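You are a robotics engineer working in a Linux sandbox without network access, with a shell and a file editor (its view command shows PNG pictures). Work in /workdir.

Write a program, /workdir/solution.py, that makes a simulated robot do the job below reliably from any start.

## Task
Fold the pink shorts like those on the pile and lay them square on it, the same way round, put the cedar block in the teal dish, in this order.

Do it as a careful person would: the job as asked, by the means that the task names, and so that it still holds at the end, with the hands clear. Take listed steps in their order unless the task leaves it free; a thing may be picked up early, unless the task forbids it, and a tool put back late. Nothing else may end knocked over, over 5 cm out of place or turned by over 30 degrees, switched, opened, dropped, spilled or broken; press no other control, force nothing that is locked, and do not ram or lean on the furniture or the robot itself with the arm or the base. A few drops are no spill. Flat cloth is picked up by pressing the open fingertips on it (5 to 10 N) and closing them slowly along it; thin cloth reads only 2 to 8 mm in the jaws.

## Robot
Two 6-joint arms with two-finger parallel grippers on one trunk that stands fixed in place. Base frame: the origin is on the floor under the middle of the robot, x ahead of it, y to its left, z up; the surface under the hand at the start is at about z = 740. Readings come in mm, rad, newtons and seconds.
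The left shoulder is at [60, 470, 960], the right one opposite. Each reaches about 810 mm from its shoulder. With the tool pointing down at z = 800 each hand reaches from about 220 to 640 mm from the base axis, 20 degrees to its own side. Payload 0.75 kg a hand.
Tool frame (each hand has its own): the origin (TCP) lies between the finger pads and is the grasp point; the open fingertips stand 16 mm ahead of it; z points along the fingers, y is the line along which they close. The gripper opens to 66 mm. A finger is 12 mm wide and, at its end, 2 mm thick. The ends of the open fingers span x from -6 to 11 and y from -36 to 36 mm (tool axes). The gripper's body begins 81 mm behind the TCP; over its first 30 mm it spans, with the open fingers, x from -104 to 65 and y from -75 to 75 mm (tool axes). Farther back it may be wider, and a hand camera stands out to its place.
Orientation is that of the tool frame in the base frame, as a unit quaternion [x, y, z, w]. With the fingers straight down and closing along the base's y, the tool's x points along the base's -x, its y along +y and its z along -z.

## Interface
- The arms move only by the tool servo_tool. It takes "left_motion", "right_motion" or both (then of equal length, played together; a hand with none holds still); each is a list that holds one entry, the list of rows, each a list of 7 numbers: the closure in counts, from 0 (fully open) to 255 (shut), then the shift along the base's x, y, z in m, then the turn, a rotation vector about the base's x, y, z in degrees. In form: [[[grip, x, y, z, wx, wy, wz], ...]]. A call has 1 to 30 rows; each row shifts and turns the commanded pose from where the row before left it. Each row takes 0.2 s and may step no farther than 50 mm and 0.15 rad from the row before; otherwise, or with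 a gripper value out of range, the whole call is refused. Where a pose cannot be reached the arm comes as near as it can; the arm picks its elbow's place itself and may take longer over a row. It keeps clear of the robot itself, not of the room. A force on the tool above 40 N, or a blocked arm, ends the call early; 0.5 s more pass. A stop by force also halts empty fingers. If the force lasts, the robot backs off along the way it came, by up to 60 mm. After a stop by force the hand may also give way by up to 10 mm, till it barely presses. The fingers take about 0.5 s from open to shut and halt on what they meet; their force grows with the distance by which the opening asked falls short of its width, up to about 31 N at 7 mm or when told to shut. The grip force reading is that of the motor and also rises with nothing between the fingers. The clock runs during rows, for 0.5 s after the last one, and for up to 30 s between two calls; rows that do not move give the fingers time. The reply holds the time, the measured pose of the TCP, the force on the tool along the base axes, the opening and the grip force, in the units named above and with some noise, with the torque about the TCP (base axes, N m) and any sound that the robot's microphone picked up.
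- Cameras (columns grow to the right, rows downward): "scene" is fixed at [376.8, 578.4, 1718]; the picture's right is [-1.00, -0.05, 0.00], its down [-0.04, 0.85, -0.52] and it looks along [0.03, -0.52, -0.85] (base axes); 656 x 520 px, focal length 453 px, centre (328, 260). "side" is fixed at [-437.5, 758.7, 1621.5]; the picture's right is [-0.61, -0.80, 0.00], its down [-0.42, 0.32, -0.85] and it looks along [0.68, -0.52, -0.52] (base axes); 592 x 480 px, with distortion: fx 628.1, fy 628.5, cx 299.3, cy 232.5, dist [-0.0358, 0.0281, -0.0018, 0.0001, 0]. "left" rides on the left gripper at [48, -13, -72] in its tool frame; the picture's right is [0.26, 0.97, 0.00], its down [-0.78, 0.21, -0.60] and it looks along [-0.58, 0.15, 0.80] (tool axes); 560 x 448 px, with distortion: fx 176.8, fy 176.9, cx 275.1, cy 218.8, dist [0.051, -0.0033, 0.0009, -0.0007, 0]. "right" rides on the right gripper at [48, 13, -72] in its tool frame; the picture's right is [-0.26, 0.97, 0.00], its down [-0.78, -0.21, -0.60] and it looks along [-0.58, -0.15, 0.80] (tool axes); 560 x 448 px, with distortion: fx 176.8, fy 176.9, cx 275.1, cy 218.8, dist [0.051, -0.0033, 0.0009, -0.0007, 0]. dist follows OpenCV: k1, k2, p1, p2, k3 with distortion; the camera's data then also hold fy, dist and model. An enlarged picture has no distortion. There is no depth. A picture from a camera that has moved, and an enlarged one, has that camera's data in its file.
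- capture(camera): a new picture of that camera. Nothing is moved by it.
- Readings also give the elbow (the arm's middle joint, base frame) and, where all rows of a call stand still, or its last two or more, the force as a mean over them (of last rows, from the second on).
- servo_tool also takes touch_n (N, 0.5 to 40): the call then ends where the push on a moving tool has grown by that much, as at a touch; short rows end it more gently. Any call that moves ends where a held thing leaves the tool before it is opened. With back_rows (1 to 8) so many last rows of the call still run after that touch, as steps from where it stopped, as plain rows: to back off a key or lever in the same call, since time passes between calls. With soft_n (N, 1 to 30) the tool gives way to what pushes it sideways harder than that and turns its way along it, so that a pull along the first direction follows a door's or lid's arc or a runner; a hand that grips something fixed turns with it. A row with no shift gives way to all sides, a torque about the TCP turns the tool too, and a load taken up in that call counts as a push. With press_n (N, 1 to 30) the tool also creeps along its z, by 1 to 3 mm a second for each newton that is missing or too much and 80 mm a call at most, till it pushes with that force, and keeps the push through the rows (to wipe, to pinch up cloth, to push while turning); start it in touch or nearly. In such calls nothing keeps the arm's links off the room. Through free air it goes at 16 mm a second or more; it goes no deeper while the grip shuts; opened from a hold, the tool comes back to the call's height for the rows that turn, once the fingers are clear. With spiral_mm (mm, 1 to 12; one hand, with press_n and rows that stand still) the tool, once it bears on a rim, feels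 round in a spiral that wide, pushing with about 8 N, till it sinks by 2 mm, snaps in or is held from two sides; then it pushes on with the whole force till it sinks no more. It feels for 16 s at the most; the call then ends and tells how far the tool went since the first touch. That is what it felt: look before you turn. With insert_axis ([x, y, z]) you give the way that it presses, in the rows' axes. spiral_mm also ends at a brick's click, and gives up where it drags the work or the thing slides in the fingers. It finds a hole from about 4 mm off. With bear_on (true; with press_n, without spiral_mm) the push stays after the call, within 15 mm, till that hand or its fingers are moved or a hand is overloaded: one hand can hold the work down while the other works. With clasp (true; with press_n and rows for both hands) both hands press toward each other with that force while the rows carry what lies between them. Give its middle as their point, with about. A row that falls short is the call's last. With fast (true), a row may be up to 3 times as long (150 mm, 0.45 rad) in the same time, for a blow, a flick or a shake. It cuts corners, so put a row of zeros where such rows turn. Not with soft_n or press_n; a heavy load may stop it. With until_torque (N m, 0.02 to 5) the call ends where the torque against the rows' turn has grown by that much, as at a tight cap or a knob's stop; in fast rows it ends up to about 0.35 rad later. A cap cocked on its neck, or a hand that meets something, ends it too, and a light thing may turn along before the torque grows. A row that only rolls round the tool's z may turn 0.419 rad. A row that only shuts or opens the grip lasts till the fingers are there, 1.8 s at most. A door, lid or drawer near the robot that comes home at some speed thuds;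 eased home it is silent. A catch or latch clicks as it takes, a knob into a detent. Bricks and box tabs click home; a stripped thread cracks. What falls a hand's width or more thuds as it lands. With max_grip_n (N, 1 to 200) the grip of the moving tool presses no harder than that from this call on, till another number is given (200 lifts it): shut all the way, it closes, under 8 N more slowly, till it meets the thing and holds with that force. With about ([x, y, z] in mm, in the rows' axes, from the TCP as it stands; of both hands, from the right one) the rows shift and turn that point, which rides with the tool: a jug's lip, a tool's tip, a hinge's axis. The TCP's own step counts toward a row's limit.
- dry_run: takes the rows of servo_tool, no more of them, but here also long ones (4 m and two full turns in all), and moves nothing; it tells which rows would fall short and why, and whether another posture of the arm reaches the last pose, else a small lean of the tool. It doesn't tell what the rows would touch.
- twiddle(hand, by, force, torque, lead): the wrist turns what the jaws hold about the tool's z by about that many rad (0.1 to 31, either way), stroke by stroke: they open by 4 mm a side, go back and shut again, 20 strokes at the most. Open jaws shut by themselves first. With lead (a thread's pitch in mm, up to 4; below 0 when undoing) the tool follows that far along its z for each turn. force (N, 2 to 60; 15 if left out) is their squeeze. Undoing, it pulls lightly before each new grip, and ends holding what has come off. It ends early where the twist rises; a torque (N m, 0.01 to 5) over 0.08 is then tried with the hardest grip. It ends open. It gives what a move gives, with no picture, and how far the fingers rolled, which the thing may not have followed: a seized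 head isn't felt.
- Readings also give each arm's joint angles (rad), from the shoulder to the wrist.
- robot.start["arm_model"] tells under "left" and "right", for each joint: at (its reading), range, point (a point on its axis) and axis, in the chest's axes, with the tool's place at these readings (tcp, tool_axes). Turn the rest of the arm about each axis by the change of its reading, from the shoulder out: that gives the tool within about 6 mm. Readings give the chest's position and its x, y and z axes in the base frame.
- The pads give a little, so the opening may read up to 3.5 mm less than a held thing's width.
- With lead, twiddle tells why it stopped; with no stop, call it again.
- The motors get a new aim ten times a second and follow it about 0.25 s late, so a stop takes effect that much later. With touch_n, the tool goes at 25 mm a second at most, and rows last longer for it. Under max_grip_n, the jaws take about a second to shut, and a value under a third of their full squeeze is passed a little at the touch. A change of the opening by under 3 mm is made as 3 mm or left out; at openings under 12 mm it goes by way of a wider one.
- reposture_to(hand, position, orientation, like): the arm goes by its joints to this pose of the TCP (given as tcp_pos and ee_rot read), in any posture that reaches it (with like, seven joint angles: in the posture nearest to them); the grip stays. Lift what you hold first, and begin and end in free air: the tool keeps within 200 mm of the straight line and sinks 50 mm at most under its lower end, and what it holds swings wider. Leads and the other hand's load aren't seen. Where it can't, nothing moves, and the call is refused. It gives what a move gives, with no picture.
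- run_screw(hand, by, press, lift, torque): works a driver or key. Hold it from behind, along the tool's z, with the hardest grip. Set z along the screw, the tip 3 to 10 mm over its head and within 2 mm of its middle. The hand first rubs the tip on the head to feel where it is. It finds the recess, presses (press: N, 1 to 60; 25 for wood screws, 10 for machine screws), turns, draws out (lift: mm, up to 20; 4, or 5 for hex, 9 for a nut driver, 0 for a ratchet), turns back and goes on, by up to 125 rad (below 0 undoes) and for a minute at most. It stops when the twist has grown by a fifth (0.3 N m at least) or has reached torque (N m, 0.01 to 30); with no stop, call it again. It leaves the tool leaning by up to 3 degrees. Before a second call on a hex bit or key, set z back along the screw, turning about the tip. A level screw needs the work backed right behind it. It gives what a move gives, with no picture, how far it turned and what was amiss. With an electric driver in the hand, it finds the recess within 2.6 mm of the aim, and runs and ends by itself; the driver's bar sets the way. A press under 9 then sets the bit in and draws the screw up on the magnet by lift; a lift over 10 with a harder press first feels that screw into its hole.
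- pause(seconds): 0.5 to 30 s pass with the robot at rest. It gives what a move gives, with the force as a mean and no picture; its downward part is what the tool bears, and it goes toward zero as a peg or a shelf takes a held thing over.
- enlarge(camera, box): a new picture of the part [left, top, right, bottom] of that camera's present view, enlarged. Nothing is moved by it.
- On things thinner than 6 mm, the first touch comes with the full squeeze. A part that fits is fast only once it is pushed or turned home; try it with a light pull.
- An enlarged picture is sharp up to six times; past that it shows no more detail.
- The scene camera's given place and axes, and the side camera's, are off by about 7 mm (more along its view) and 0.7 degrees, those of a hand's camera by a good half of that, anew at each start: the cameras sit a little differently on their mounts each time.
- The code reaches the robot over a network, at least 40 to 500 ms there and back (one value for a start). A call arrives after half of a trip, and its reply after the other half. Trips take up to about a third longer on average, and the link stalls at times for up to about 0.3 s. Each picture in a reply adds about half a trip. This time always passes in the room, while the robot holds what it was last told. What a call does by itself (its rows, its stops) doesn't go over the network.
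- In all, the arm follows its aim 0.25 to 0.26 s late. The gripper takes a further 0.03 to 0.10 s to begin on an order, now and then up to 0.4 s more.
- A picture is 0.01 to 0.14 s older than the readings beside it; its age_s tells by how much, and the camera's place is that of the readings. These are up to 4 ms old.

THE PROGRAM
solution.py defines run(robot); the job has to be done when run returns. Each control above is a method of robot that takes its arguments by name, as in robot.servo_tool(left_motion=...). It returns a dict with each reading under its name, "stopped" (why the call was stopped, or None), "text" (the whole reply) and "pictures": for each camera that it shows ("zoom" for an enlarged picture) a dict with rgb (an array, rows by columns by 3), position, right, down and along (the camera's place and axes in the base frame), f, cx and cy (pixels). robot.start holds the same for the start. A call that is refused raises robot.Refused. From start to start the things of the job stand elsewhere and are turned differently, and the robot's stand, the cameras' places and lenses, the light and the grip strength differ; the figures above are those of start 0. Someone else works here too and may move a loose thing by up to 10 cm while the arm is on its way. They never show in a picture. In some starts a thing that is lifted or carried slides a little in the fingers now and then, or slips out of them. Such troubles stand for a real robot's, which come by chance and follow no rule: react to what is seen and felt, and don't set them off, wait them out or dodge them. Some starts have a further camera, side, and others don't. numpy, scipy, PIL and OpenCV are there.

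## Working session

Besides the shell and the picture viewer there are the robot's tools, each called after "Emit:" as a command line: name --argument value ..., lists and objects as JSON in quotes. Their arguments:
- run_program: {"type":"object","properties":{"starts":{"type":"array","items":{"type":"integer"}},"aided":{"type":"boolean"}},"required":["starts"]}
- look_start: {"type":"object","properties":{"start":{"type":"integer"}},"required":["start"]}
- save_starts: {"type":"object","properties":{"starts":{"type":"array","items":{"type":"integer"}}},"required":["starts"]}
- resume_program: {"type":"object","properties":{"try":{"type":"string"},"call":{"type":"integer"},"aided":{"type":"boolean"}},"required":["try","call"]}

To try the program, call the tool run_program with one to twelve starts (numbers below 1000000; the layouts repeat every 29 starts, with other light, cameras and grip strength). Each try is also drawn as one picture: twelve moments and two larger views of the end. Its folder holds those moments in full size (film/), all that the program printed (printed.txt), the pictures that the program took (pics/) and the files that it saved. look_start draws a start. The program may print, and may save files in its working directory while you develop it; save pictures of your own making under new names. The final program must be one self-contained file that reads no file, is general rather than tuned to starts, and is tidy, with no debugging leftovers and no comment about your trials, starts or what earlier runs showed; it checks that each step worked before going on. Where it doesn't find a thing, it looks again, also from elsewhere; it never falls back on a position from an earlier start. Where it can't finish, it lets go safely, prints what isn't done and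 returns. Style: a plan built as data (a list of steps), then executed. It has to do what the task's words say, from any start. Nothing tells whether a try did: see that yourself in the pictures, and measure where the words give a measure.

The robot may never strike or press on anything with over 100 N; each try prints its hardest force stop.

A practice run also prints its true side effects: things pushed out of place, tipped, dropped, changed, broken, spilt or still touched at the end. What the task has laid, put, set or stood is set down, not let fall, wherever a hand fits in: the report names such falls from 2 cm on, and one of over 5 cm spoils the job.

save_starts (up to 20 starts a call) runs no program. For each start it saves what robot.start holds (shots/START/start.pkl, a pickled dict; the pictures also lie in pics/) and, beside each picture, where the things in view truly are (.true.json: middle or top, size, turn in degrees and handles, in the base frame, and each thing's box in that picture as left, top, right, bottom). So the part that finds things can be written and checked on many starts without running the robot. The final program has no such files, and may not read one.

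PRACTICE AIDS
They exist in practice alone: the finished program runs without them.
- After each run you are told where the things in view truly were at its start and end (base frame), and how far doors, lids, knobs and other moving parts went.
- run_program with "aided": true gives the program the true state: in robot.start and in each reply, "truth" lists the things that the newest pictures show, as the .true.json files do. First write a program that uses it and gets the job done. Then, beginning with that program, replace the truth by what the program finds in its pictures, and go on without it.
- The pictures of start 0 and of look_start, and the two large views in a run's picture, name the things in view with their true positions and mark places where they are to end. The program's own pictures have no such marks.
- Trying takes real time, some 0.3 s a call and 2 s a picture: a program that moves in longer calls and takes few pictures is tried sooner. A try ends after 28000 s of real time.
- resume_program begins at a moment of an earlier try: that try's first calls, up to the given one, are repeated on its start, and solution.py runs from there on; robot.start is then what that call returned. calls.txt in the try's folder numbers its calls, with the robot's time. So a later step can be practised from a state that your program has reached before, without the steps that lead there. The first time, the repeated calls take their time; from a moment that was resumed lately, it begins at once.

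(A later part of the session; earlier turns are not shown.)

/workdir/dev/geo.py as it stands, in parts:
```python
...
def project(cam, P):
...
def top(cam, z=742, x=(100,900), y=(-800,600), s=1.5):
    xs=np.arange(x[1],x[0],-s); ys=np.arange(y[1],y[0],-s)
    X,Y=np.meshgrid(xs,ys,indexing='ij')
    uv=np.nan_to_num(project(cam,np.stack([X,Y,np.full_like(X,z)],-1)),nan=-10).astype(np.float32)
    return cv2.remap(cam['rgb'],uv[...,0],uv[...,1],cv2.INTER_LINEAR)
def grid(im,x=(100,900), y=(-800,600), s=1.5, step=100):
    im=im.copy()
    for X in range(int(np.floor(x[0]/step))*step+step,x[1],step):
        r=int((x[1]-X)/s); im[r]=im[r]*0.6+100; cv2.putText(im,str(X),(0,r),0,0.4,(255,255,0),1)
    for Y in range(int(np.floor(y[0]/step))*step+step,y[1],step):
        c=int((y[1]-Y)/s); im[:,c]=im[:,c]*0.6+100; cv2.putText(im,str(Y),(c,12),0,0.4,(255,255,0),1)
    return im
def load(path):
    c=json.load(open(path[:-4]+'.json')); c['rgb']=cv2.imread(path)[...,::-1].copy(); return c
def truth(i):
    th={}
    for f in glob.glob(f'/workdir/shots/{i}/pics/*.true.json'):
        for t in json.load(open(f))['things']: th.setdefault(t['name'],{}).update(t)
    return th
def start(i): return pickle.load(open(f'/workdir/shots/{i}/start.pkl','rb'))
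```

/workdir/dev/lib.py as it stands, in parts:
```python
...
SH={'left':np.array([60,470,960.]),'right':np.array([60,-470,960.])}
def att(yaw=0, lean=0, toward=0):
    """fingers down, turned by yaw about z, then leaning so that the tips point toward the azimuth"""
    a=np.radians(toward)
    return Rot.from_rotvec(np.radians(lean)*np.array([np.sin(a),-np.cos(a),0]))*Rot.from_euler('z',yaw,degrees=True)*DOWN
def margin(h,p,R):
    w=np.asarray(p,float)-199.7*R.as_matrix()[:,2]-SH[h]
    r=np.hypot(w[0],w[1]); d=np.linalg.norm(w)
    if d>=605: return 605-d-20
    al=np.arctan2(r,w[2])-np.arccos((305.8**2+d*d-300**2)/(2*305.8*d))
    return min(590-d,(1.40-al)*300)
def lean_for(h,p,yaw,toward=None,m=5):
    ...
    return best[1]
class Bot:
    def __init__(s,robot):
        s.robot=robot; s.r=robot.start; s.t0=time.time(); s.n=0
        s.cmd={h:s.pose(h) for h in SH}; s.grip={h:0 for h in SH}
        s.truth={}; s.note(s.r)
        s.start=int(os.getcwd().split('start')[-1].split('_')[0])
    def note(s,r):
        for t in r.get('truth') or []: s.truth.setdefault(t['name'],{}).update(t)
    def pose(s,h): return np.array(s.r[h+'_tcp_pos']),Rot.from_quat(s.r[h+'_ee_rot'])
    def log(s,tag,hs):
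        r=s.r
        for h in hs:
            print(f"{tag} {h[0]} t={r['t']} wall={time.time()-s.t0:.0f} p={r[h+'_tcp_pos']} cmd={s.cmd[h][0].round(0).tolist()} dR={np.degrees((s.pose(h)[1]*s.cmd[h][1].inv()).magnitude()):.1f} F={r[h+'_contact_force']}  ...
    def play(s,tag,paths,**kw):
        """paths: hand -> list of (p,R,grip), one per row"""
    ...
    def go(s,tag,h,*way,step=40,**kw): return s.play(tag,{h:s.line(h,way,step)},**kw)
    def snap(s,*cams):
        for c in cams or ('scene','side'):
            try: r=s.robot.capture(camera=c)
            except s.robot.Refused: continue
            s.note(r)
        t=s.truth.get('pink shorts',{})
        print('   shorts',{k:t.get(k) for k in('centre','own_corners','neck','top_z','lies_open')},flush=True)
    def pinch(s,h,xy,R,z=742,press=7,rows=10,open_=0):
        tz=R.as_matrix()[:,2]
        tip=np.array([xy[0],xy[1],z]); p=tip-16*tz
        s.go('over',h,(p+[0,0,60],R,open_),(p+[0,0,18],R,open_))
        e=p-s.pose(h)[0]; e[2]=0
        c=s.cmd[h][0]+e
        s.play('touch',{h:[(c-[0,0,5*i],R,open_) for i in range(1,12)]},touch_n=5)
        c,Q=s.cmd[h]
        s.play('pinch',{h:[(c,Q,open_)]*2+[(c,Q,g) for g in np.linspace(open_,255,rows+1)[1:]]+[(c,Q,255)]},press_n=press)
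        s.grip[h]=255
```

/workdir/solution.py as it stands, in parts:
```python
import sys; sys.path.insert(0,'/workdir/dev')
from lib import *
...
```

```bash
cd /workdir; ls runs; for d in runs/00[4-9]*; do echo $d; cut -c1-260 $d/printed.txt; done
```

```text
003_start7
004_start3
004_start32
004_start33
004_start4
runs/004_start3
park r t=4.0 wall=4 p=[198.7, -717.3, 1102.4] cmd=[200.0, -720.0, 1100.0] dR=0.5 F=[-3.5, 6.7, -6.3] w=66.0 g=0.0 
over l t=7.9 wall=7 p=[418.5, 333.3, 780.1] cmd=[418.0, 335.0, 776.0] dR=1.2 F=[2.1, -0.2, 4.5] w=66.0 g=0.1 
touch l t=10.1 wall=16 p=[418.5, 334.4, 759.2] cmd=[418.0, 334.0, 759.0] dR=0.0 F=[4.6, -0.9, 1.9] w=66.0 g=0.0 stopped in row 7 (left hand): the force on the tool changed by as much as was asked; the commanded pose now lies on the row's line, as far along as 
pinch l t=19.4 wall=98 p=[421.5, 331.9, 758.5] cmd=[422.0, 332.0, 758.0] dR=0.0 F=[-4.7, 1.5, 11.5] w=8.7 g=16.8 
   shorts {'centre': [430.0, 92.0, 743.0], 'own_corners': [[189.0, -227.0, 744.0], [229.0, 425.0, 745.0], [661.0, 292.0, 745.0], [667.0, -103.0, 749.0]], 'neck': [665.0, 93.0, 743.0], 'top_z': 761.0, 'lies_open': 1.0}
lift l t=22.8 wall=129 p=[413.4, 312.3, 914.1] cmd=[418.0, 310.0, 930.0] dR=2.2 F=[1.5, -0.7, -7.5] w=8.5 g=15.4 
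   shorts {'centre': [426.0, 115.0, 764.0], 'own_corners': [[200.0, -219.0, 744.0], [351.0, 452.0, 756.0], [603.0, 339.0, 756.0], [663.0, -49.0, 750.0]], 'neck': [634.0, 146.0, 743.0], 'top_z': 911.0, 'lies_open': 0.85}
lift l t=25.8 wall=147 p=[415.7, 222.7, 1011.5] cmd=[418.0, 220.0, 1020.0] dR=1.0 F=[-9.5, 7.0, -5.7] w=8.5 g=15.5 
   shorts {'centre': [429.0, 90.0, 795.0], 'own_corners': [[200.0, -219.0, 743.0], [344.0, 238.0, 791.0], [515.0, 311.0, 807.0], [660.0, -40.0, 750.0]], 'neck': [608.0, 150.0, 745.0], 'top_z': 1008.0, 'lies_open': 0.66}
lift l t=28.6 wall=164 p=[415.3, 114.2, 972.3] cmd=[418.0, 110.0, 980.0] dR=1.1 F=[-10.6, 11.8, -4.8] w=8.5 g=15.6 
   shorts {'centre': [430.0, 63.0, 778.0], 'own_corners': [[200.0, -219.0, 743.0], [355.0, 176.0, 759.0], [537.0, 269.0, 846.0], [660.0, -40.0, 750.0]], 'neck': [607.0, 149.0, 744.0], 'top_z': 968.0, 'lies_open': 0.62}
lay l t=31.8 wall=180 p=[413.9, 15.5, 869.9] cmd=[418.0, 10.0, 880.0] dR=1.6 F=[-11.7, 14.9, 0.1] w=8.5 g=16.1 
   shorts {'centre': [428.0, 44.0, 757.0], 'own_corners': [[200.0, -219.0, 743.0], [355.0, 173.0, 745.0], [544.0, 89.0, 754.0], [660.0, -40.0, 750.0]], 'neck': [594.0, 144.0, 744.0], 'top_z': 868.0, 'lies_open': 0.6}
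lay l t=35.0 wall=203 p=[417.5, -70.8, 764.5] cmd=[418.0, -80.0, 775.0] dR=1.6 F=[-8.2, 14.4, 4.1] w=8.5 g=15.8 
   shorts {'centre': [429.0, 14.0, 754.0], 'own_corners': [[200.0, -219.0, 742.0], [352.0, 107.0, 755.0], [544.0, 73.0, 757.0], [660.0, -40.0, 750.0]], 'neck': [581.0, 135.0, 745.0], 'top_z': 808.0, 'lies_open': 0.54}
open l t=46.3 wall=257 p=[247.9, 498.6, 1091.7] cmd=[250.0, 500.0, 1100.0] dR=1.5 F=[1.5, -0.1, -4.8] w=66.0 g=0.0 
   shorts {'centre': [429.0, 17.0, 753.0], 'own_corners': [[200.0, -219.0, 742.0], [351.0, 110.0, 752.0], [544.0, 74.0, 757.0], [660.0, -40.0, 750.0]], 'neck': [581.0, 135.0, 744.0], 'top_z': 804.0, 'lies_open': 0.54}
runs/004_start32
park r t=3.8 wall=4 p=[197.8, -716.8, 1103.3] cmd=[200.0, -720.0, 1100.0] dR=0.9 F=[-3.9, 6.2, -6.5] w=66.0 g=0.0 
over l t=6.1 wall=6 p=[369.3, 353.0, 782.9] cmd=[368.0, 355.0, 776.0] dR=0.6 F=[1.6, -0.9, 4.3] w=66.0 g=0.1 
touch l t=8.2 wall=14 p=[366.8, 356.0, 758.3] cmd=[367.0, 356.0, 758.0] dR=0.0 F=[2.1, -1.0, 1.7] w=66.0 g=0.1 stopped in row 7 (left hand): the force on the tool changed by as much as was asked; the commanded pose now lies on the row's line, as far along as t
pinch l t=18.5 wall=93 p=[368.6, 355.3, 758.3] cmd=[369.0, 355.0, 758.0] dR=0.0 F=[-0.2, 0.1, 10.0] w=7.0 g=18.3 
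   shorts {'centre': [424.0, 105.0, 743.0], 'own_corners': [[192.0, -214.0, 745.0], [212.0, 425.0, 742.0], [666.0, 301.0, 744.0], [657.0, -93.0, 749.0]], 'neck': [662.0, 102.0, 743.0], 'top_z': 767.0, 'lies_open': 0.98}
lift l t=20.6 wall=113 p=[360.9, 314.8, 917.1] cmd=[368.0, 310.0, 930.0] dR=2.4 F=[2.6, 0.0, -8.2] w=5.9 g=14.6 
   shorts {'centre': [418.0, 114.0, 766.0], 'own_corners': [[193.0, -214.0, 743.0], [364.0, 387.0, 776.0], [616.0, 336.0, 752.0], [660.0, -54.0, 749.0]], 'neck': [638.0, 141.0, 743.0], 'top_z': 920.0, 'lies_open': 0.85}
lift l t=22.4 wall=127 p=[365.2, 224.0, 1009.9] cmd=[368.0, 220.0, 1020.0] dR=1.1 F=[-7.0, 5.9, -4.8] w=4.0 g=32.4 
   shorts {'centre': [410.0, 90.0, 795.0], 'own_corners': [[195.0, -214.0, 743.0], [390.0, 271.0, 865.0], [485.0, 308.0, 750.0], [657.0, -40.0, 750.0]], 'neck': [605.0, 149.0, 742.0], 'top_z': 1013.0, 'lies_open': 0.66}
lift l t=23.9 wall=140 p=[363.8, 114.3, 970.3] cmd=[368.0, 110.0, 980.0] dR=1.2 F=[-8.7, 10.2, -3.8] w=4.0 g=33.4 
   shorts {'centre': [407.0, 59.0, 777.0], 'own_corners': [[195.0, -215.0, 742.0], [360.0, 183.0, 828.0], [470.0, 293.0, 759.0], [657.0, -40.0, 750.0]], 'neck': [605.0, 149.0, 742.0], 'top_z': 974.0, 'lies_open': 0.63}
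lay l t=25.9 wall=154 p=[365.3, 14.8, 869.8] cmd=[368.0, 10.0, 880.0] dR=1.2 F=[-9.2, 15.2, -1.2] w=4.0 g=32.6 
   shorts {'centre': [406.0, 43.0, 758.0], 'own_corners': [[195.0, -215.0, 742.0], [301.0, 113.0, 755.0], [463.0, 273.0, 781.0], [657.0, -41.0, 750.0]], 'neck': [604.0, 148.0, 742.0], 'top_z': 873.0, 'lies_open': 0.61}
lay l t=27.8 wall=171 p=[370.8, -72.6, 769.7] cmd=[368.0, -80.0, 775.0] dR=1.4 F=[-8.4, 15.8, 8.3] w=4.4 g=33.5 
   shorts {'centre': [403.0, 14.0, 752.0], 'own_corners': [[200.0, -223.0, 742.0], [267.0, 43.0, 768.0], [424.0, 195.0, 799.0], [658.0, -40.0, 749.0]], 'neck': [592.0, 142.0, 743.0], 'top_z': 804.0, 'lies_open': 0.55}
open l t=33.4 wall=195 p=[251.7, 499.3, 1091.9] cmd=[250.0, 500.0, 1100.0] dR=1.6 F=[1.0, -0.1, -5.8] w=66.0 g=0.0 
   shorts {'centre': [401.0, 18.0, 751.0], 'own_corners': [[200.0, -223.0, 743.0], [256.0, 44.0, 763.0], [415.0, 208.0, 777.0], [658.0, -40.0, 750.0]], 'neck': [592.0, 142.0, 742.0], 'top_z': 789.0, 'lies_open': 0.55}
runs/004_start33
park r t=2.4 wall=3 p=[203.3, -719.2, 1094.3] cmd=[200.0, -720.0, 1100.0] dR=1.0 F=[1.4, -1.0, -5.4] w=66.0 g=0.0 
over l t=4.4 wall=4 p=[467.0, 333.5, 782.4] cmd=[468.0, 335.0, 776.0] dR=0.7 F=[1.7, -0.8, 4.3] w=66.0 g=0.0 
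touch l t=6.3 wall=11 p=[468.6, 335.0, 758.5] cmd=[469.0, 335.0, 758.0] dR=0.0 F=[-0.6, -0.1, 1.8] w=66.0 g=0.1 stopped in row 7 (left hand): the force on the tool changed by as much as was asked; the commanded pose now lies on the row's line, as far along as 
pinch l t=11.5 wall=51 p=[471.7, 333.2, 758.4] cmd=[472.0, 333.0, 758.0] dR=0.0 F=[-6.2, 2.0, 11.4] w=8.7 g=23.2 
   shorts {'centre': [477.0, 105.0, 743.0], 'own_corners': [[244.0, -212.0, 746.0], [253.0, 419.0, 742.0], [719.0, 301.0, 743.0], [709.0, -93.0, 751.0]], 'neck': [715.0, 103.0, 742.0], 'top_z': 760.0, 'lies_open': 0.98}
lift l t=13.7 wall=70 p=[464.9, 315.5, 911.0] cmd=[468.0, 310.0, 930.0] dR=2.4 F=[1.9, -0.2, -8.2] w=8.3 g=21.9 
   shorts {'centre': [475.0, 121.0, 762.0], 'own_corners': [[247.0, -203.0, 746.0], [366.0, 425.0, 741.0], [652.0, 337.0, 743.0], [715.0, -50.0, 752.0]], 'neck': [697.0, 147.0, 743.0], 'top_z': 910.0, 'lies_open': 0.87}
lift l t=15.5 wall=84 p=[467.8, 221.0, 1010.2] cmd=[468.0, 220.0, 1020.0] dR=1.0 F=[-13.2, 8.0, -6.6] w=8.1 g=21.6 
   shorts {'centre': [480.0, 98.0, 792.0], 'own_corners': [[247.0, -203.0, 745.0], [515.0, 224.0, 805.0], [519.0, 257.0, 774.0], [714.0, -44.0, 752.0]], 'neck': [681.0, 150.0, 744.0], 'top_z': 1009.0, 'lies_open': 0.67}
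lift l t=17.1 wall=96 p=[464.8, 112.6, 971.2] cmd=[468.0, 110.0, 980.0] dR=1.1 F=[-16.4, 14.4, -6.5] w=8.1 g=21.8 
   shorts {'centre': [479.0, 73.0, 775.0], 'own_corners': [[247.0, -203.0, 745.0], [513.0, 170.0, 772.0], [508.0, 215.0, 752.0], [714.0, -44.0, 752.0]], 'neck': [684.0, 151.0, 742.0], 'top_z': 969.0, 'lies_open': 0.62}
lay l t=19.1 wall=112 p=[468.2, 15.2, 870.4] cmd=[468.0, 10.0, 880.0] dR=1.5 F=[-14.6, 16.5, -0.9] w=8.3 g=22.1 
   shorts {'centre': [477.0, 55.0, 755.0], 'own_corners': [[247.0, -203.0, 745.0], [513.0, 149.0, 745.0], [508.0, 208.0, 748.0], [714.0, -44.0, 752.0]], 'neck': [685.0, 151.0, 744.0], 'top_z': 867.0, 'lies_open': 0.61}
lay l t=21.2 wall=130 p=[471.8, -70.0, 767.6] cmd=[468.0, -80.0, 775.0] dR=1.1 F=[-12.1, 18.1, 8.1] w=8.3 g=21.3 
   shorts {'centre': [477.0, 31.0, 749.0], 'own_corners': [[248.0, -206.0, 742.0], [504.0, 123.0, 749.0], [504.0, 154.0, 767.0], [716.0, -47.0, 752.0]], 'neck': [684.0, 147.0, 753.0], 'top_z': 777.0, 'lies_open': 0.57}
open l t=26.8 wall=154 p=[249.6, 498.5, 1092.9] cmd=[250.0, 500.0, 1100.0] dR=1.4 F=[0.7, -0.5, -5.6] w=66.0 g=0.1 
   shorts {'centre': [476.0, 35.0, 748.0], 'own_corners': [[253.0, -208.0, 743.0], [504.0, 125.0, 749.0], [503.0, 159.0, 763.0], [714.0, -47.0, 752.0]], 'neck': [685.0, 148.0, 750.0], 'top_z': 776.0, 'lies_open': 0.57}
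runs/004_start4
park r t=2.7 wall=3 p=[201.4, -720.6, 1099.4] cmd=[200.0, -720.0, 1100.0] dR=0.9 F=[4.6, -5.0, -0.2] w=65.9 g=0.0 
over l t=5.3 wall=5 p=[471.4, 92.6, 776.1] cmd=[473.0, 90.0, 776.0] dR=0.2 F=[-5.9, 5.0, 3.5] w=65.9 g=0.1 
touch l t=6.4 wall=7 p=[470.0, 93.8, 770.4] cmd=[470.0, 94.0, 770.0] dR=0.0 F=[-8.1, 8.0, -1.1] w=65.9 g=0.1 stopped in row 2 (left hand): the force on the tool changed by as much as was asked; the commanded pose now lies on the row's line, as far along as th
pinch l t=9.9 wall=13 p=[473.3, 90.9, 763.0] cmd=[473.0, 91.0, 763.0] dR=0.0 F=[-4.7, 3.5, 3.4] w=0.0 g=21.4 
   shorts {'centre': [476.0, 90.0, 742.0], 'own_corners': [[238.0, -227.0, 745.0], [238.0, 407.0, 746.0], [718.0, 289.0, 746.0], [717.0, -105.0, 750.0]], 'neck': [718.0, 90.0, 743.0], 'top_z': 757.0, 'lies_open': 1.0}
lift l t=11.8 wall=18 p=[451.2, 91.5, 859.9] cmd=[453.0, 90.0, 880.0] dR=1.8 F=[0.9, -0.3, -6.9] w=0.0 g=22.0 
   shorts {'centre': [476.0, 90.0, 742.0], 'own_corners': [[238.0, -227.0, 745.0], [238.0, 408.0, 745.0], [718.0, 289.0, 746.0], [717.0, -105.0, 749.0]], 'neck': [718.0, 90.0, 743.0], 'top_z': 757.0, 'lies_open': 1.0}
lift l t=13.7 wall=23 p=[455.5, 86.8, 997.2] cmd=[453.0, 90.0, 1000.0] dR=0.3 F=[-14.9, 15.2, -5.3] w=0.0 g=21.7 
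   shorts {'centre': [476.0, 90.0, 742.0], 'own_corners': [[238.0, -227.0, 745.0], [238.0, 408.0, 745.0], [718.0, 289.0, 746.0], [717.0, -105.0, 749.0]], 'neck': [718.0, 90.0, 743.0], 'top_z': 757.0, 'lies_open': 1.0}
lift l t=15.0 wall=26 p=[455.5, 86.7, 1012.5] cmd=[453.0, 90.0, 1120.0] dR=0.3 F=[-6.2, 5.7, 0.0] w=0.0 g=22.4 
   shorts {'centre': [476.0, 90.0, 742.0], 'own_corners': [[238.0, -227.0, 745.0], [238.0, 408.0, 745.0], [718.0, 289.0, 746.0], [717.0, -105.0, 749.0]], 'neck': [718.0, 90.0, 743.0], 'top_z': 757.0, 'lies_open': 1.0}
shift l t=17.6 wall=31 p=[455.8, -53.4, 973.0] cmd=[453.0, -50.0, 1100.0] dR=1.4 F=[13.1, -17.3, 0.1] w=0.0 g=22.0 
   shorts {'centre': [476.0, 90.0, 742.0], 'own_corners': [[238.0, -227.0, 745.0], [238.0, 408.0, 745.0], [718.0, 289.0, 746.0], [717.0, -105.0, 749.0]], 'neck': [718.0, 90.0, 743.0], 'top_z': 757.0, 'lies_open': 1.0}
lay l t=19.8 wall=36 p=[451.4, -16.1, 913.3] cmd=[453.0, 110.0, 880.0] dR=10.8 F=[-5.8, 7.5, 1.2] w=0.0 g=21.9 
   shorts {'centre': [476.0, 90.0, 742.0], 'own_corners': [[238.0, -227.0, 745.0], [238.0, 408.0, 745.0], [718.0, 289.0, 746.0], [717.0, -105.0, 749.0]], 'neck': [718.0, 90.0, 743.0], 'top_z': 757.0, 'lies_open': 1.0}
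lay l t=22.7 wall=41 p=[451.5, 127.3, 793.5] cmd=[453.0, 250.0, 765.0] dR=10.2 F=[9.7, -6.1, -6.0] w=0.0 g=21.8 
   shorts {'centre': [476.0, 90.0, 742.0], 'own_corners': [[238.0, -227.0, 745.0], [238.0, 408.0, 745.0], [718.0, 289.0, 746.0], [717.0, -105.0, 749.0]], 'neck': [718.0, 90.0, 743.0], 'top_z': 757.0, 'lies_open': 1.0}
open l t=27.3 wall=48 p=[250.3, 372.6, 1135.1] cmd=[250.0, 500.0, 1100.0] dR=11.2 F=[0.2, -1.2, -5.8] w=65.9 g=0.1 
   shorts {'centre': [476.0, 90.0, 742.0], 'own_corners': [[238.0, -227.0, 745.0], [238.0, 408.0, 745.0], [718.0, 289.0, 746.0], [717.0, -105.0, 749.0]], 'neck': [718.0, 90.0, 743.0], 'top_z': 757.0, 'lies_open': 1.0}
```

```bash
cd /workdir; cat > dev/mv.py <<'E'
import sys,glob,cv2,numpy as np
sys.path.insert(0,'/workdir/dev')
from geo import *
# usage: mv.py cam cols width run[:i,j,k] ...   cam may be scene/side/left/right/top
cam,cols,W=sys.argv[1],int(sys.argv[2]),int(sys.argv[3]); ims=[]
for a in sys.argv[4:]:
    run,_,sel=a.partition(':'); c='scene' if cam=='top' else cam
    fs=sorted(glob.glob(f'/workdir/runs/{run}/pics/*_{c}.png'))
    if sel: fs=[fs[int(i)] for i in sel.split(',') if -len(fs)<=int(i)<len(fs)]
    for f in fs:
        p=load(f)
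        if cam=='top': im=grid(top(p,746,(120,820),(-720,480),1.5),(120,820),(-720,480),1.5)
        else:
            im=p['rgb']
            if cam in('scene','side'):
                P=np.array([[x,y,z] for x in(170,720) for y in(-560,380) for z in(740,950)]); uv=project(p,P)
                lo=np.maximum(np.nanmin(uv,0),0).astype(int); hi=np.minimum(np.nanmax(uv,0),im.shape[1::-1]).astype(int)
                im=im[lo[1]:hi[1],lo[0]:hi[0]]
        H=int(W*(0.585 if cam=='top' else 0.8)); s=min(W/im.shape[1],H/im.shape[0])
        im=cv2.resize(im,None,fx=s,fy=s,interpolation=cv2.INTER_AREA if s<1 else cv2.INTER_CUBIC); o=np.zeros((H,W,3),np.uint8); o[:im.shape[0],:im.shape[1]]=im[:H,:W]
        cv2.putText(o,run.split('_')[0]+'/'+run.split('start')[1]+' '+f.split('/')[-1][:3],(4,H-6),0,0.45,(0,255,0),1); ims.append(o)
while len(ims)%cols: ims.append(ims[0]*0)
cv2.imwrite('/workdir/dev/v.png',np.vstack([np.hstack(ims[i:i+cols]) for i in range(0,len(ims),cols)])[...,::-1])
E
python3 dev/mv.py scene 4 400 004_start33:1,2,3,4,5,6,7 004_start33:0 004_start3:2,3,5,7 004_start32:2,3,5,7
```

```text
(no output)
```

View /workdir/dev/v.png

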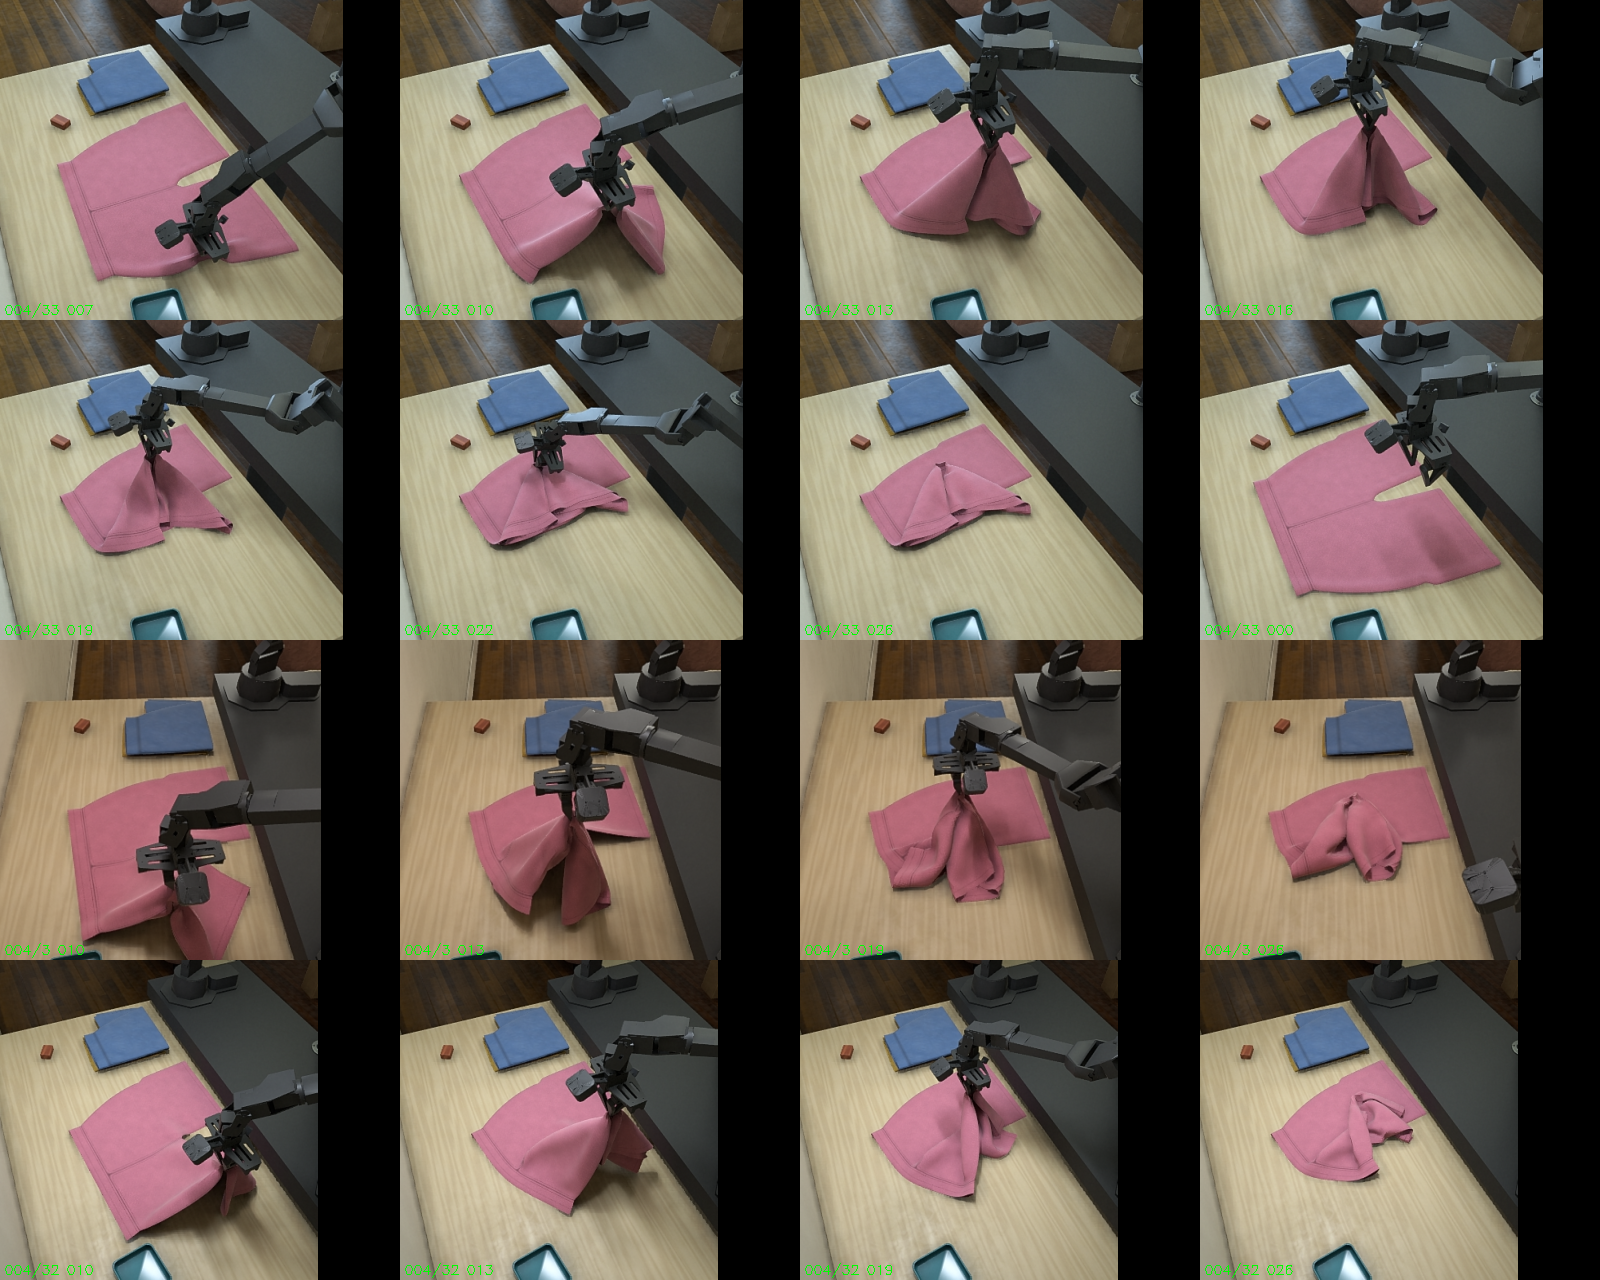

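```bash
cd /workdir/dev; python3 -c "
from geo import *
ims=[]
for i,c in [(7,'scene'),(4,'scene'),(0,'scene'),(5,'scene'),(6,'scene'),(2,'scene'),(7,'side'),(0,'side')]:
    p=start(i)['pictures'][c]; x=(0,300); y=(-700,700)
    im=top(p,833,x,y,2); im=(255*(im/255.)**0.6).astype(np.uint8); im=grid(im,x,y,2,50); cv2.putText(im,f'{i} {c} {p[\"position\"].round()}',(200,140),0,0.5,(0,255,0),1); ims.append(im)
cv2.imwrite('v.png',np.vstack([np.hstack(ims[i:i+2]) for i in range(0,8,2)])[...,::-1])"
```

```text
(no output)
```

View /workdir/dev/v.png

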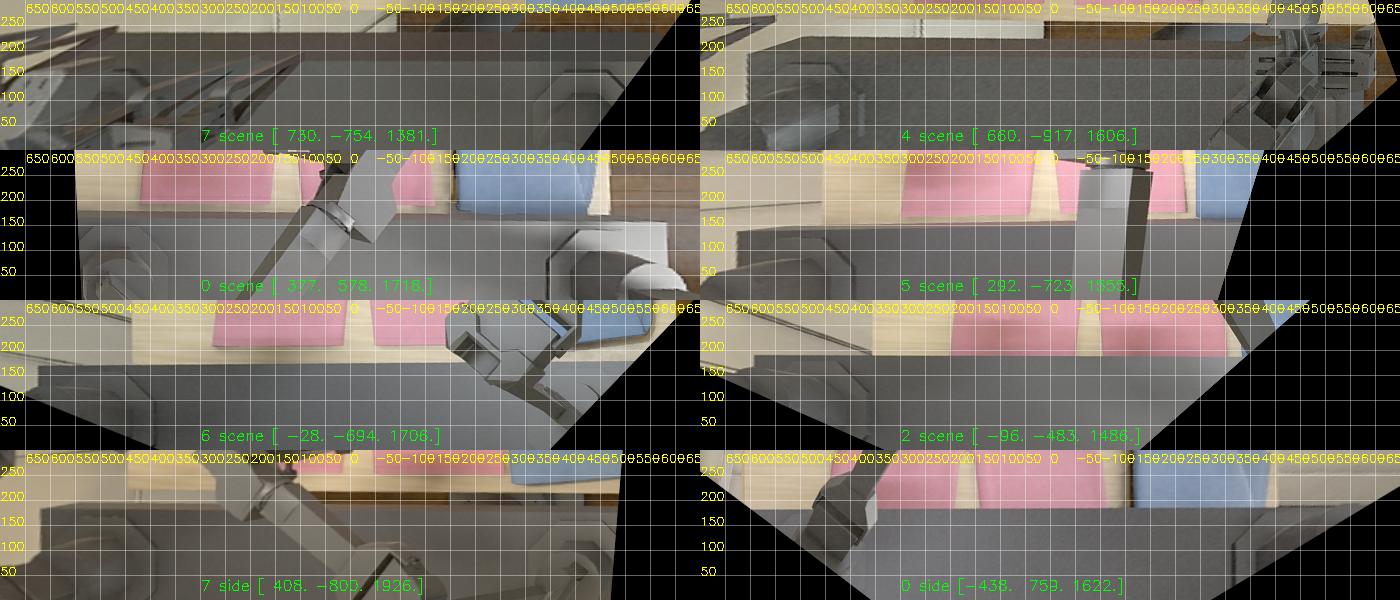

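```bash
cd /workdir; python3 - <<'E'
import re
s=open('dev/lib.py').read()
s=s[:s.index("    def pinch(s")]
s=s.replace("class Bot:\n    def __init__(s,robot):\n","LOG=None\ndef print(*a,**k):\n    global LOG\n    if LOG is None: LOG=open('log.txt','w')\n    LOG.write(' '.join(map(str,a))+'\\n'); LOG.flush()\nclass Bot:\n    def __init__(s,robot):\n")
s=s.replace("(r['stopped'] or '')[:150]","(r['stopped'] or '')[:90], ' | '.join(l[:120] for l in r['text'].split('\\n') if ': [' not in l and not l.startswith(('t:','left_g','right_g','stopped')))")
s=s.replace("{k:t.get(k) for k in('centre','own_corners','neck','top_z','lies_open')}","*[np.array(t.get(k)).astype(int).tolist() for k in('centre','own_corners','neck','top_z')],t.get('lies_open'),'pile',s.truth.get('folded blue shorts',{}).get('centre')")
s+='''
    def both(s,tag,way,step=40,**kw):
        """way: list of dicts hand -> (p,R,grip); the hands reach each together"""
        hs=set().union(*way); cur={h:(*s.cmd[h],s.grip[h]) for h in hs}; out={h:[] for h in hs}
        for w in way:
            nxt={}
            for h in hs:
                p,R,g=cur[h]; v=tuple(w.get(h,()))+(None,)*3
                q=p if v[0] is None else np.asarray(v[0],float)
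                Q=R if v[1] is None else v[1]
                if isinstance(Q,(int,float)): Q=lean_for(h,q,Q)
                nxt[h]=(q,Q,g if v[2] is None else v[2])
                if margin(h,q,Q)<-8: print('   !! reach',tag,h,q.round(),round(margin(h,q,Q)))
            n=max(1,*[int(np.ceil(max(np.linalg.norm(nxt[h][0]-cur[h][0])/step,(nxt[h][1]*cur[h][1].inv()).magnitude()/0.14))) for h in hs])
            for h in hs:
                (p,R,g),(q,Q,k)=cur[h],nxt[h]; rv=(Q*R.inv()).as_rotvec()
                out[h]+=[(p+(q-p)*i/n,Rot.from_rotvec(rv*i/n)*R,g+(k-g)*i/n) for i in range(1,n+1)]
            cur=nxt
        return s.play(tag,out,**kw)
    def press(s,spots,depth=20,open_=0,high=70):
        """spots: hand -> (tip xyz, R)"""
        P={h:np.asarray(t,float)-16*R.as_matrix()[:,2] for h,(t,R) in spots.items()}
        s.both('over',[{h:(P[h]+[0,0,dz],spots[h][1],open_) for h in P} for dz in (high,15)],step=48)
        C={}
        for h in P:
            e=P[h]-s.pose(h)[0]; e[2]=0; C[h]=P[h]+0.8*e
        s.both('press',[{h:(C[h]+[0,0,dz],) for h in P} for dz in (5,-depth/2,-depth)])
    def shut(s,hs,rows=5):
        g0={h:s.grip[h] for h in hs}
        for k in range(3):
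            paths={h:[(s.cmd[h][0]+[0,0,0.2*(i%2)],s.cmd[h][1],g) for i,g in enumerate(list(np.linspace(g0[h],255,rows+1)[1:])+[255])] for h in hs}
            if not s.play('shut',paths): break
            g0={h:250 for h in hs}; rows=1
    def pinch(s,spots,depth=20,rows=5,open_=0,high=70):
        s.press(spots,depth,open_,high); s.shut(list(spots),rows)
    def release(s,hs,up=70,off=None,g=0):
        off=off or {}
        s.both('open',[{h:(s.cmd[h][0]+[0,0,dz],None,k) for h in hs} for dz,k in ((0.3,(255+g)/2),(0.6,g),(1,g),(2,g))]+[{h:(s.cmd[h][0]+[0,0,up]+off.get(h,0),None,g) for h in hs}])
    def park(s,hs=('left','right')):
        s.both('park',[{h:([200,720*(1 if h=='left' else -1),1080],att(60 if h=='left' else -60),0) for h in hs}],step=100,fast=True)
'''
open('dev/lib.py','w').write(s)
E
cat > solution.py <<'E'
import sys; sys.path.insert(0,'/workdir/dev')
from lib import *
L,Rr='left','right'
def crossfold(b,xh,yc,xn,yt,inset=255,yaws=(-90,90)):
    x=xh+202; AL,AR=att(yaws[0]),att(yaws[1])
    b.pinch({L:([x,yc+inset,742],AL),Rr:([x,yc-inset,742],AR)}); b.snap('scene')
    def w(x,z,y=yc): return {L:([x,y+inset,z],),Rr:([x,y-inset,z],)}
    b.both('lift',[w(x,800),w(x+40,900),w(xn+280,1050)],step=35); b.snap()
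    b.both('lay',[w(xn+150,900,yt)],step=30); b.snap('scene')
    b.both('lay',[w(xn+50,800,yt),w(xn,765,yt)],step=25); b.snap('scene')
    b.release([L,Rr],up=150); b.snap()
def run(robot):
    b=Bot(robot); T=b.truth['pink shorts']; xh=T['own_corners'][0][0]; yc=T['neck'][1]; S=b.start
    if S in (33,3,7,24):
        crossfold(b,xh,yc,xh+40,yc); xn=xh+40
        if S==33:   # two-layer pinch in the middle
            b.park([Rr]); b.pinch({L:([xn+100,yc+180,746],att(0))}); b.snap('scene')
            b.go('lift',L,([xn+100,yc+180,900],)); b.snap()
        if S==3:    # two-layer pinch at the side edge
            b.park([Rr]); b.pinch({L:([xn+100,yc+240,746],att(-90))},depth=28); b.snap('scene')
            b.go('lift',L,([xn+100,yc+240,900],)); b.snap()
        if S==7:    # press and slide, one hand
            b.park([L]); b.press({Rr:([xn+100,yc-150,746],att(90))},depth=18)
            p=b.cmd[Rr][0]; b.go('slide',Rr,(p+[80,0,0],),step=15); b.snap('scene')
            b.go('slide',Rr,(p+[80,-100,0],),step=15); b.snap('scene')
        if S==24:   # press and slide, two hands
            b.press({L:([xn+100,yc+150,746],att(0)),Rr:([xn+100,yc-150,746],att(0))},depth=18)
            p,q=b.cmd[L][0],b.cmd[Rr][0]
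            b.both('slide',[{L:(p+[80,0,0],),Rr:(q+[80,0,0],)}],step=15); b.snap('scene')
            b.both('slide',[{L:(p+[160,-25,0],att(-32)),Rr:(q+[0,25,0],att(-32))}],step=15); b.snap('scene')
    if S==8:  # turn the flat garment with two hands
        c=np.array([xh+235,yc,742.]); r=150
        def spots(a,dx): 
            u=np.array([-np.sin(np.radians(a)),np.cos(np.radians(a)),0]); return c+[dx,0,0]+r*u,c+[dx,0,0]-r*u
        p,q=spots(-20,0); b.press({L:(p,att(-20)),Rr:(q,att(-20))},depth=18)
        o={L:b.cmd[L][0]-p,Rr:b.cmd[Rr][0]-q}
        for a0,a1,d0,d1 in ((-20,0,0,50),(0,30,50,70)):
            b.both('turn',[{L:(spots(a,d)[0]+o[L],att(a)),Rr:(spots(a,d)[1]+o[Rr],att(a))} for a,d in zip(np.linspace(a0,a1,7)[1:],np.linspace(d0,d1,7)[1:])],step=20); b.snap('scene')
    if S==28:  # is the pile movable; one-hand slide of the flat garment
        b.park([L]); c=np.array(b.truth['folded blue shorts']['centre']); b.press({Rr:([c[0],c[1],772],att(0))},depth=18)
        p=b.cmd[Rr][0]; b.go('slide',Rr,(p+[0,-40,0],),step=10); b.snap('scene'); b.release([Rr])
        b.press({Rr:([xh+230,yc-60,742],att(0))},depth=18); p=b.cmd[Rr][0]
        b.go('slide',Rr,(p+[70,0,0],),step=12); b.snap('scene')
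        b.go('slide',Rr,(p+[70,-60,0],),step=12); b.snap('scene')
    if S==37:  # low corner fold
        b.park([Rr]); b.pinch({L:([xh+28,yc+285,742],att(45))}); b.snap('scene')
        b.both('fold',[{L:([xh+30,yc+270,810],)},{L:([xh+30,yc+100,850],0)}],step=30); b.snap('scene')
        b.both('fold',[{L:([xh+30,yc-100,810],0)},{L:([xh+30,yc-200,770],0)}],step=30); b.snap('scene')
        b.release([L]); b.snap('scene')
    if S==1:   # hang from the waist corners, lay down again
        sp={}
        for h,sg in ((L,1),(Rr,-1)):
            t=np.array([xh+450,yc+sg*170,742.]); d=t-SH[h]; az=np.degrees(np.arctan2(d[1],d[0])); sp[h]=(t,lean_for(h,t+[0,0,0],az,m=0))
        b.pinch(sp); b.snap('scene')
        def w(x,z,l=None): return {h:([x,yc+sg*170,z],None if l is None else att(-sg*25,l,-sg*25)) for h,sg in ((L,1),(Rr,-1))}
        b.both('lift',[w(xh+420,830),w(xh+300,1050,45),w(xh+250,1270,65)],step=35); b.snap()
        b.both('lay',[w(620,1220,75)],step=30); b.snap('scene')
        b.both('lay',[w(450,1000,30)],step=30); b.snap('scene')
        b.both('lay',[w(300,820,0),w(230,765,0)],step=30); b.snap('scene')
        b.release([L,Rr],up=150); b.park(); b.snap()
E
```

```text
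(no output)
```

Emit:
run_program --starts '[33,3,7,24,8,28,37,1]' --aided true

```text
start 33: the program ran to its end; ended at 34 s after 23 calls; force stops 2, the hardest at 48 N; side effects: fs shorts is still touched; picture: runs/005_start33/film.png
truly, at the start (base frame, mm): pink shorts middle [476.0, 90.0, 743.0], its own corners (two of the hem, then the upper outer ends) [[238.0, -227.0, 746.0], [238.0, 407.0, 746.0], [718.0, 289.0, 746.0], [717.0, -105.0, 750.0]], the middle of its top edge [718.0, 90.0, 743.0], 100% lying open; cedar block middle [651.0, -271.0, 751.0], turned -57.0 degrees; teal dish top [627.0, 440.0, 744.0], turned -99.0 degrees; folded blue shorts middle [407.0, -418.0, 764.0], turned -89.0 degrees; folded yellow shorts middle [414.0, -424.0, 748.0], turned -91.0 degrees; teal dish middle [627.0, 440.0, 751.0], turned -99.0 degrees
truly, at the end (base frame, mm): pink shorts middle [394.0, 133.0, 783.0], its own corners (two of the hem, then the upper outer ends) [[450.0, -179.0, 744.0], [444.0, 264.0, 741.0], [431.0, 344.0, 774.0], [566.0, -16.0, 750.0]], the middle of its top edge [535.0, 177.0, 747.0], 45% lying open; cedar block middle [651.0, -271.0, 751.0], turned -57.0 degrees; teal dish top [627.0, 440.0, 744.0], turned -99.0 degrees; teal dish middle [627.0, 440.0, 751.0], turned -99.0 degrees

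start 3: the program ran to its end; ended at 44 s after 22 calls; force stops 2, the hardest at 58 N; side effects: fs shorts is still touched; picture: runs/005_start3/film.png
truly, at the start (base frame, mm): pink shorts middle [426.0, 90.0, 743.0], its own corners (two of the hem, then the upper outer ends) [[188.0, -227.0, 746.0], [188.0, 407.0, 746.0], [668.0, 289.0, 746.0], [667.0, -105.0, 750.0]], the middle of its top edge [668.0, 90.0, 743.0], 100% lying open; cedar block middle [638.0, -433.0, 751.0], turned -116.0 degrees; teal dish top [612.0, 424.0, 744.0], turned -82.0 degrees; folded blue shorts middle [359.0, -423.0, 764.0], turned -89.0 degrees; folded yellow shorts middle [365.0, -428.0, 748.0], turned -92.0 degrees; teal dish middle [612.0, 424.0, 751.0], turned -82.0 degrees
truly, at the end (base frame, mm): pink shorts middle [346.0, 115.0, 764.0], its own corners (two of the hem, then the upper outer ends) [[380.0, -178.0, 744.0], [415.0, 401.0, 741.0], [431.0, 334.0, 752.0], [505.0, -52.0, 753.0]], the middle of its top edge [476.0, 141.0, 743.0], 51% lying open; cedar block middle [638.0, -433.0, 751.0], turned -116.0 degrees; teal dish top [612.0, 424.0, 744.0], turned -82.0 degrees; teal dish middle [612.0, 424.0, 751.0], turned -82.0 degrees

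start 7: the program ran to its end; ended at 38 s after 22 calls; force stops 1, the hardest at 54 N; side effects: fs shorts is still touched; picture: runs/005_start7/film.png
truly, at the start (base frame, mm): pink shorts middle [476.0, 40.0, 743.0], its own corners (two of the hem, then the upper outer ends) [[238.0, -277.0, 746.0], [238.0, 357.0, 746.0], [718.0, 239.0, 746.0], [717.0, -155.0, 750.0]], the middle of its top edge [718.0, 40.0, 743.0], 100% lying open; cedar block middle [646.0, -395.0, 751.0], turned -134.0 degrees; teal dish top [451.0, 439.0, 744.0], turned -82.0 degrees; teal dish middle [451.0, 439.0, 751.0], turned -82.0 degrees; folded blue shorts middle [367.0, -443.0, 764.0], turned -84.0 degrees; folded yellow shorts middle [373.0, -448.0, 748.0], turned -87.0 degrees
truly, at the end (base frame, mm): pink shorts middle [431.0, -21.0, 747.0], its own corners (two of the hem, then the upper outer ends) [[550.0, -292.0, 741.0], [416.0, 312.0, 746.0], [537.0, 201.0, 745.0], [622.0, -183.0, 749.0]], the middle of its top edge [581.0, 7.0, 742.0], 59% lying open; cedar block middle [646.0, -395.0, 751.0], turned -134.0 degrees; teal dish top [451.0, 439.0, 744.0], turned -82.0 degrees; folded blue shorts middle [367.0, -443.0, 764.0], turned -84.0 degrees; folded yellow shorts middle [373.0, -448.0, 748.0], turned -87.0 degrees

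start 24: the program ran to its end; ended at 33 s after 20 calls; force stops 1, the hardest at 62 N; side effects: fs shorts is still touched; picture: runs/005_start24/film.png
truly, at the start (base frame, mm): pink shorts middle [476.0, 40.0, 743.0], its own corners (two of the hem, then the upper outer ends) [[238.0, -277.0, 746.0], [238.0, 357.0, 746.0], [718.0, 239.0, 746.0], [717.0, -155.0, 750.0]], the middle of its top edge [718.0, 40.0, 743.0], 100% lying open; cedar block middle [634.0, -488.0, 751.0], turned 139.0 degrees; teal dish top [551.0, 437.0, 744.0], turned -125.0 degrees; folded blue shorts middle [379.0, -448.0, 764.0], turned -84.0 degrees; folded yellow shorts middle [386.0, -453.0, 748.0], turned -87.0 degrees
truly, at the end (base frame, mm): pink shorts middle [497.0, 24.0, 747.0], its own corners (two of the hem, then the upper outer ends) [[419.0, -233.0, 741.0], [689.0, 271.0, 749.0], [698.0, 113.0, 742.0], [540.0, -200.0, 748.0]], the middle of its top edge [625.0, -25.0, 742.0], 55% lying open; cedar block middle [634.0, -488.0, 751.0], turned 139.0 degrees; teal dish top [551.0, 437.0, 744.0], turned -125.0 degrees; teal dish middle [551.0, 437.0, 751.0], turned -125.0 degrees; folded blue shorts middle [379.0, -448.0, 764.0], turned -84.0 degrees; folded yellow shorts middle [386.0, -453.0, 748.0], turned -87.0 degrees

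start 8: the program ran to its end; ended at 7 s after 6 calls; force stops 0; side effects: fs shorts is still touched; picture: runs/005_start8/film.png
truly, at the start (base frame, mm): pink shorts middle [426.0, -10.0, 743.0], its own corners (two of the hem, then the upper outer ends) [[188.0, -327.0, 746.0], [188.0, 307.0, 746.0], [668.0, 189.0, 746.0], [667.0, -205.0, 750.0]], the middle of its top edge [668.0, -10.0, 743.0], 100% lying open; cedar block middle [614.0, -477.0, 751.0], turned 45.0 degrees; teal dish top [555.0, 341.0, 744.0], turned -103.0 degrees; teal dish middle [555.0, 341.0, 751.0], turned -103.0 degrees; folded blue shorts middle [333.0, -503.0, 764.0], turned -94.0 degrees
truly, at the end (base frame, mm): pink shorts middle [490.0, -11.0, 745.0], its own corners (two of the hem, then the upper outer ends) [[521.0, -371.0, 742.0], [148.0, 185.0, 745.0], [571.0, 264.0, 745.0], [763.0, -81.0, 749.0]], the middle of its top edge [668.0, 90.0, 743.0], 86% lying open; cedar block middle [614.0, -477.0, 751.0], turned 45.0 degrees; teal dish top [555.0, 341.0, 744.0], turned -103.0 degrees; teal dish middle [555.0, 341.0, 751.0], turned -103.0 degrees; folded blue shorts middle [333.0, -503.0, 764.0], turned -94.0 degrees; folded yellow shorts middle [339.0, -509.0, 748.0], turned -97.0 degrees

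start 28: the program ran to its end; ended at 17 s after 12 calls; force stops 0; side effects: fs shorts is still touched; picture: runs/005_start28/film.png
truly, at the start (base frame, mm): pink shorts middle [426.0, 40.0, 743.0], its own corners (two of the hem, then the upper outer ends) [[188.0, -277.0, 746.0], [188.0, 357.0, 746.0], [668.0, 239.0, 746.0], [667.0, -155.0, 750.0]], the middle of its top edge [668.0, 40.0, 743.0], 100% lying open; cedar block middle [655.0, -400.0, 751.0], turned 0.0 degrees; teal dish top [550.0, 409.0, 744.0], turned -112.0 degrees; folded blue shorts middle [406.0, -473.0, 764.0], turned -90.0 degrees; teal dish middle [550.0, 409.0, 751.0], turned -112.0 degrees
truly, at the end (base frame, mm): pink shorts middle [442.0, 22.0, 743.0], its own corners (two of the hem, then the upper outer ends) [[200.0, -245.0, 743.0], [190.0, 309.0, 745.0], [662.0, 228.0, 745.0], [687.0, -165.0, 749.0]], the middle of its top edge [682.0, 30.0, 742.0], 96% lying open; cedar block middle [655.0, -400.0, 751.0], turned 0.0 degrees; teal dish top [550.0, 409.0, 744.0], turned -112.0 degrees; folded yellow shorts middle [413.0, -484.0, 748.0], turned -93.0 degrees; folded blue shorts middle [410.0, -495.0, 764.0], turned -91.0 degrees

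start 37: the program ran to its end; ended at 17 s after 11 calls; force stops 0; side effects: none; picture: runs/005_start37/film.png
truly, at the start (base frame, mm): pink shorts middle [426.0, -10.0, 743.0], its own corners (two of the hem, then the upper outer ends) [[188.0, -327.0, 746.0], [188.0, 307.0, 746.0], [668.0, 189.0, 746.0], [667.0, -205.0, 750.0]], the middle of its top edge [668.0, -10.0, 743.0], 100% lying open; cedar block middle [614.0, -477.0, 751.0], turned 45.0 degrees; teal dish top [555.0, 341.0, 744.0], turned -103.0 degrees; teal dish middle [555.0, 341.0, 751.0], turned -103.0 degrees
truly, at the end (base frame, mm): pink shorts middle [426.0, -10.0, 743.0], its own corners (two of the hem, then the upper outer ends) [[188.0, -327.0, 746.0], [188.0, 307.0, 746.0], [668.0, 189.0, 746.0], [667.0, -205.0, 750.0]], the middle of its top edge [668.0, -10.0, 743.0], 100% lying open; cedar block middle [614.0, -477.0, 751.0], turned 45.0 degrees; teal dish top [555.0, 341.0, 744.0], turned -103.0 degrees; folded blue shorts middle [333.0, -503.0, 764.0], turned -94.0 degrees; folded yellow shorts middle [339.0, -509.0, 748.0], turned -97.0 degrees

start 1: the program ran to its end; ended at 35 s after 17 calls; force stops 1, the hardest at 40 N; side effects: none; picture: runs/005_start1/film.png
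truly, at the start (base frame, mm): pink shorts middle [426.0, -10.0, 743.0], its own corners (two of the hem, then the upper outer ends) [[188.0, -327.0, 746.0], [188.0, 307.0, 746.0], [668.0, 189.0, 746.0], [667.0, -205.0, 750.0]], the middle of its top edge [668.0, -10.0, 743.0], 100% lying open; cedar block middle [546.0, -484.0, 751.0], turned 44.0 degrees; teal dish top [602.0, 303.0, 744.0], turned -94.0 degrees; teal dish middle [602.0, 303.0, 751.0], turned -94.0 degrees
truly, at the end (base frame, mm): pink shorts middle [408.0, -11.0, 746.0], its own corners (two of the hem, then the upper outer ends) [[540.0, -240.0, 741.0], [547.0, 191.0, 741.0], [266.0, 174.0, 759.0], [265.0, -190.0, 758.0]], the middle of its top edge [263.0, -9.0, 745.0], 83% lying open; cedar block middle [546.0, -484.0, 751.0], turned 44.0 degrees; teal dish top [602.0, 303.0, 744.0], turned -94.0 degrees; folded blue shorts middle [329.0, -504.0, 764.0], turned -86.0 degrees; folded yellow shorts middle [336.0, -509.0, 748.0], turned -88.0 degrees
```

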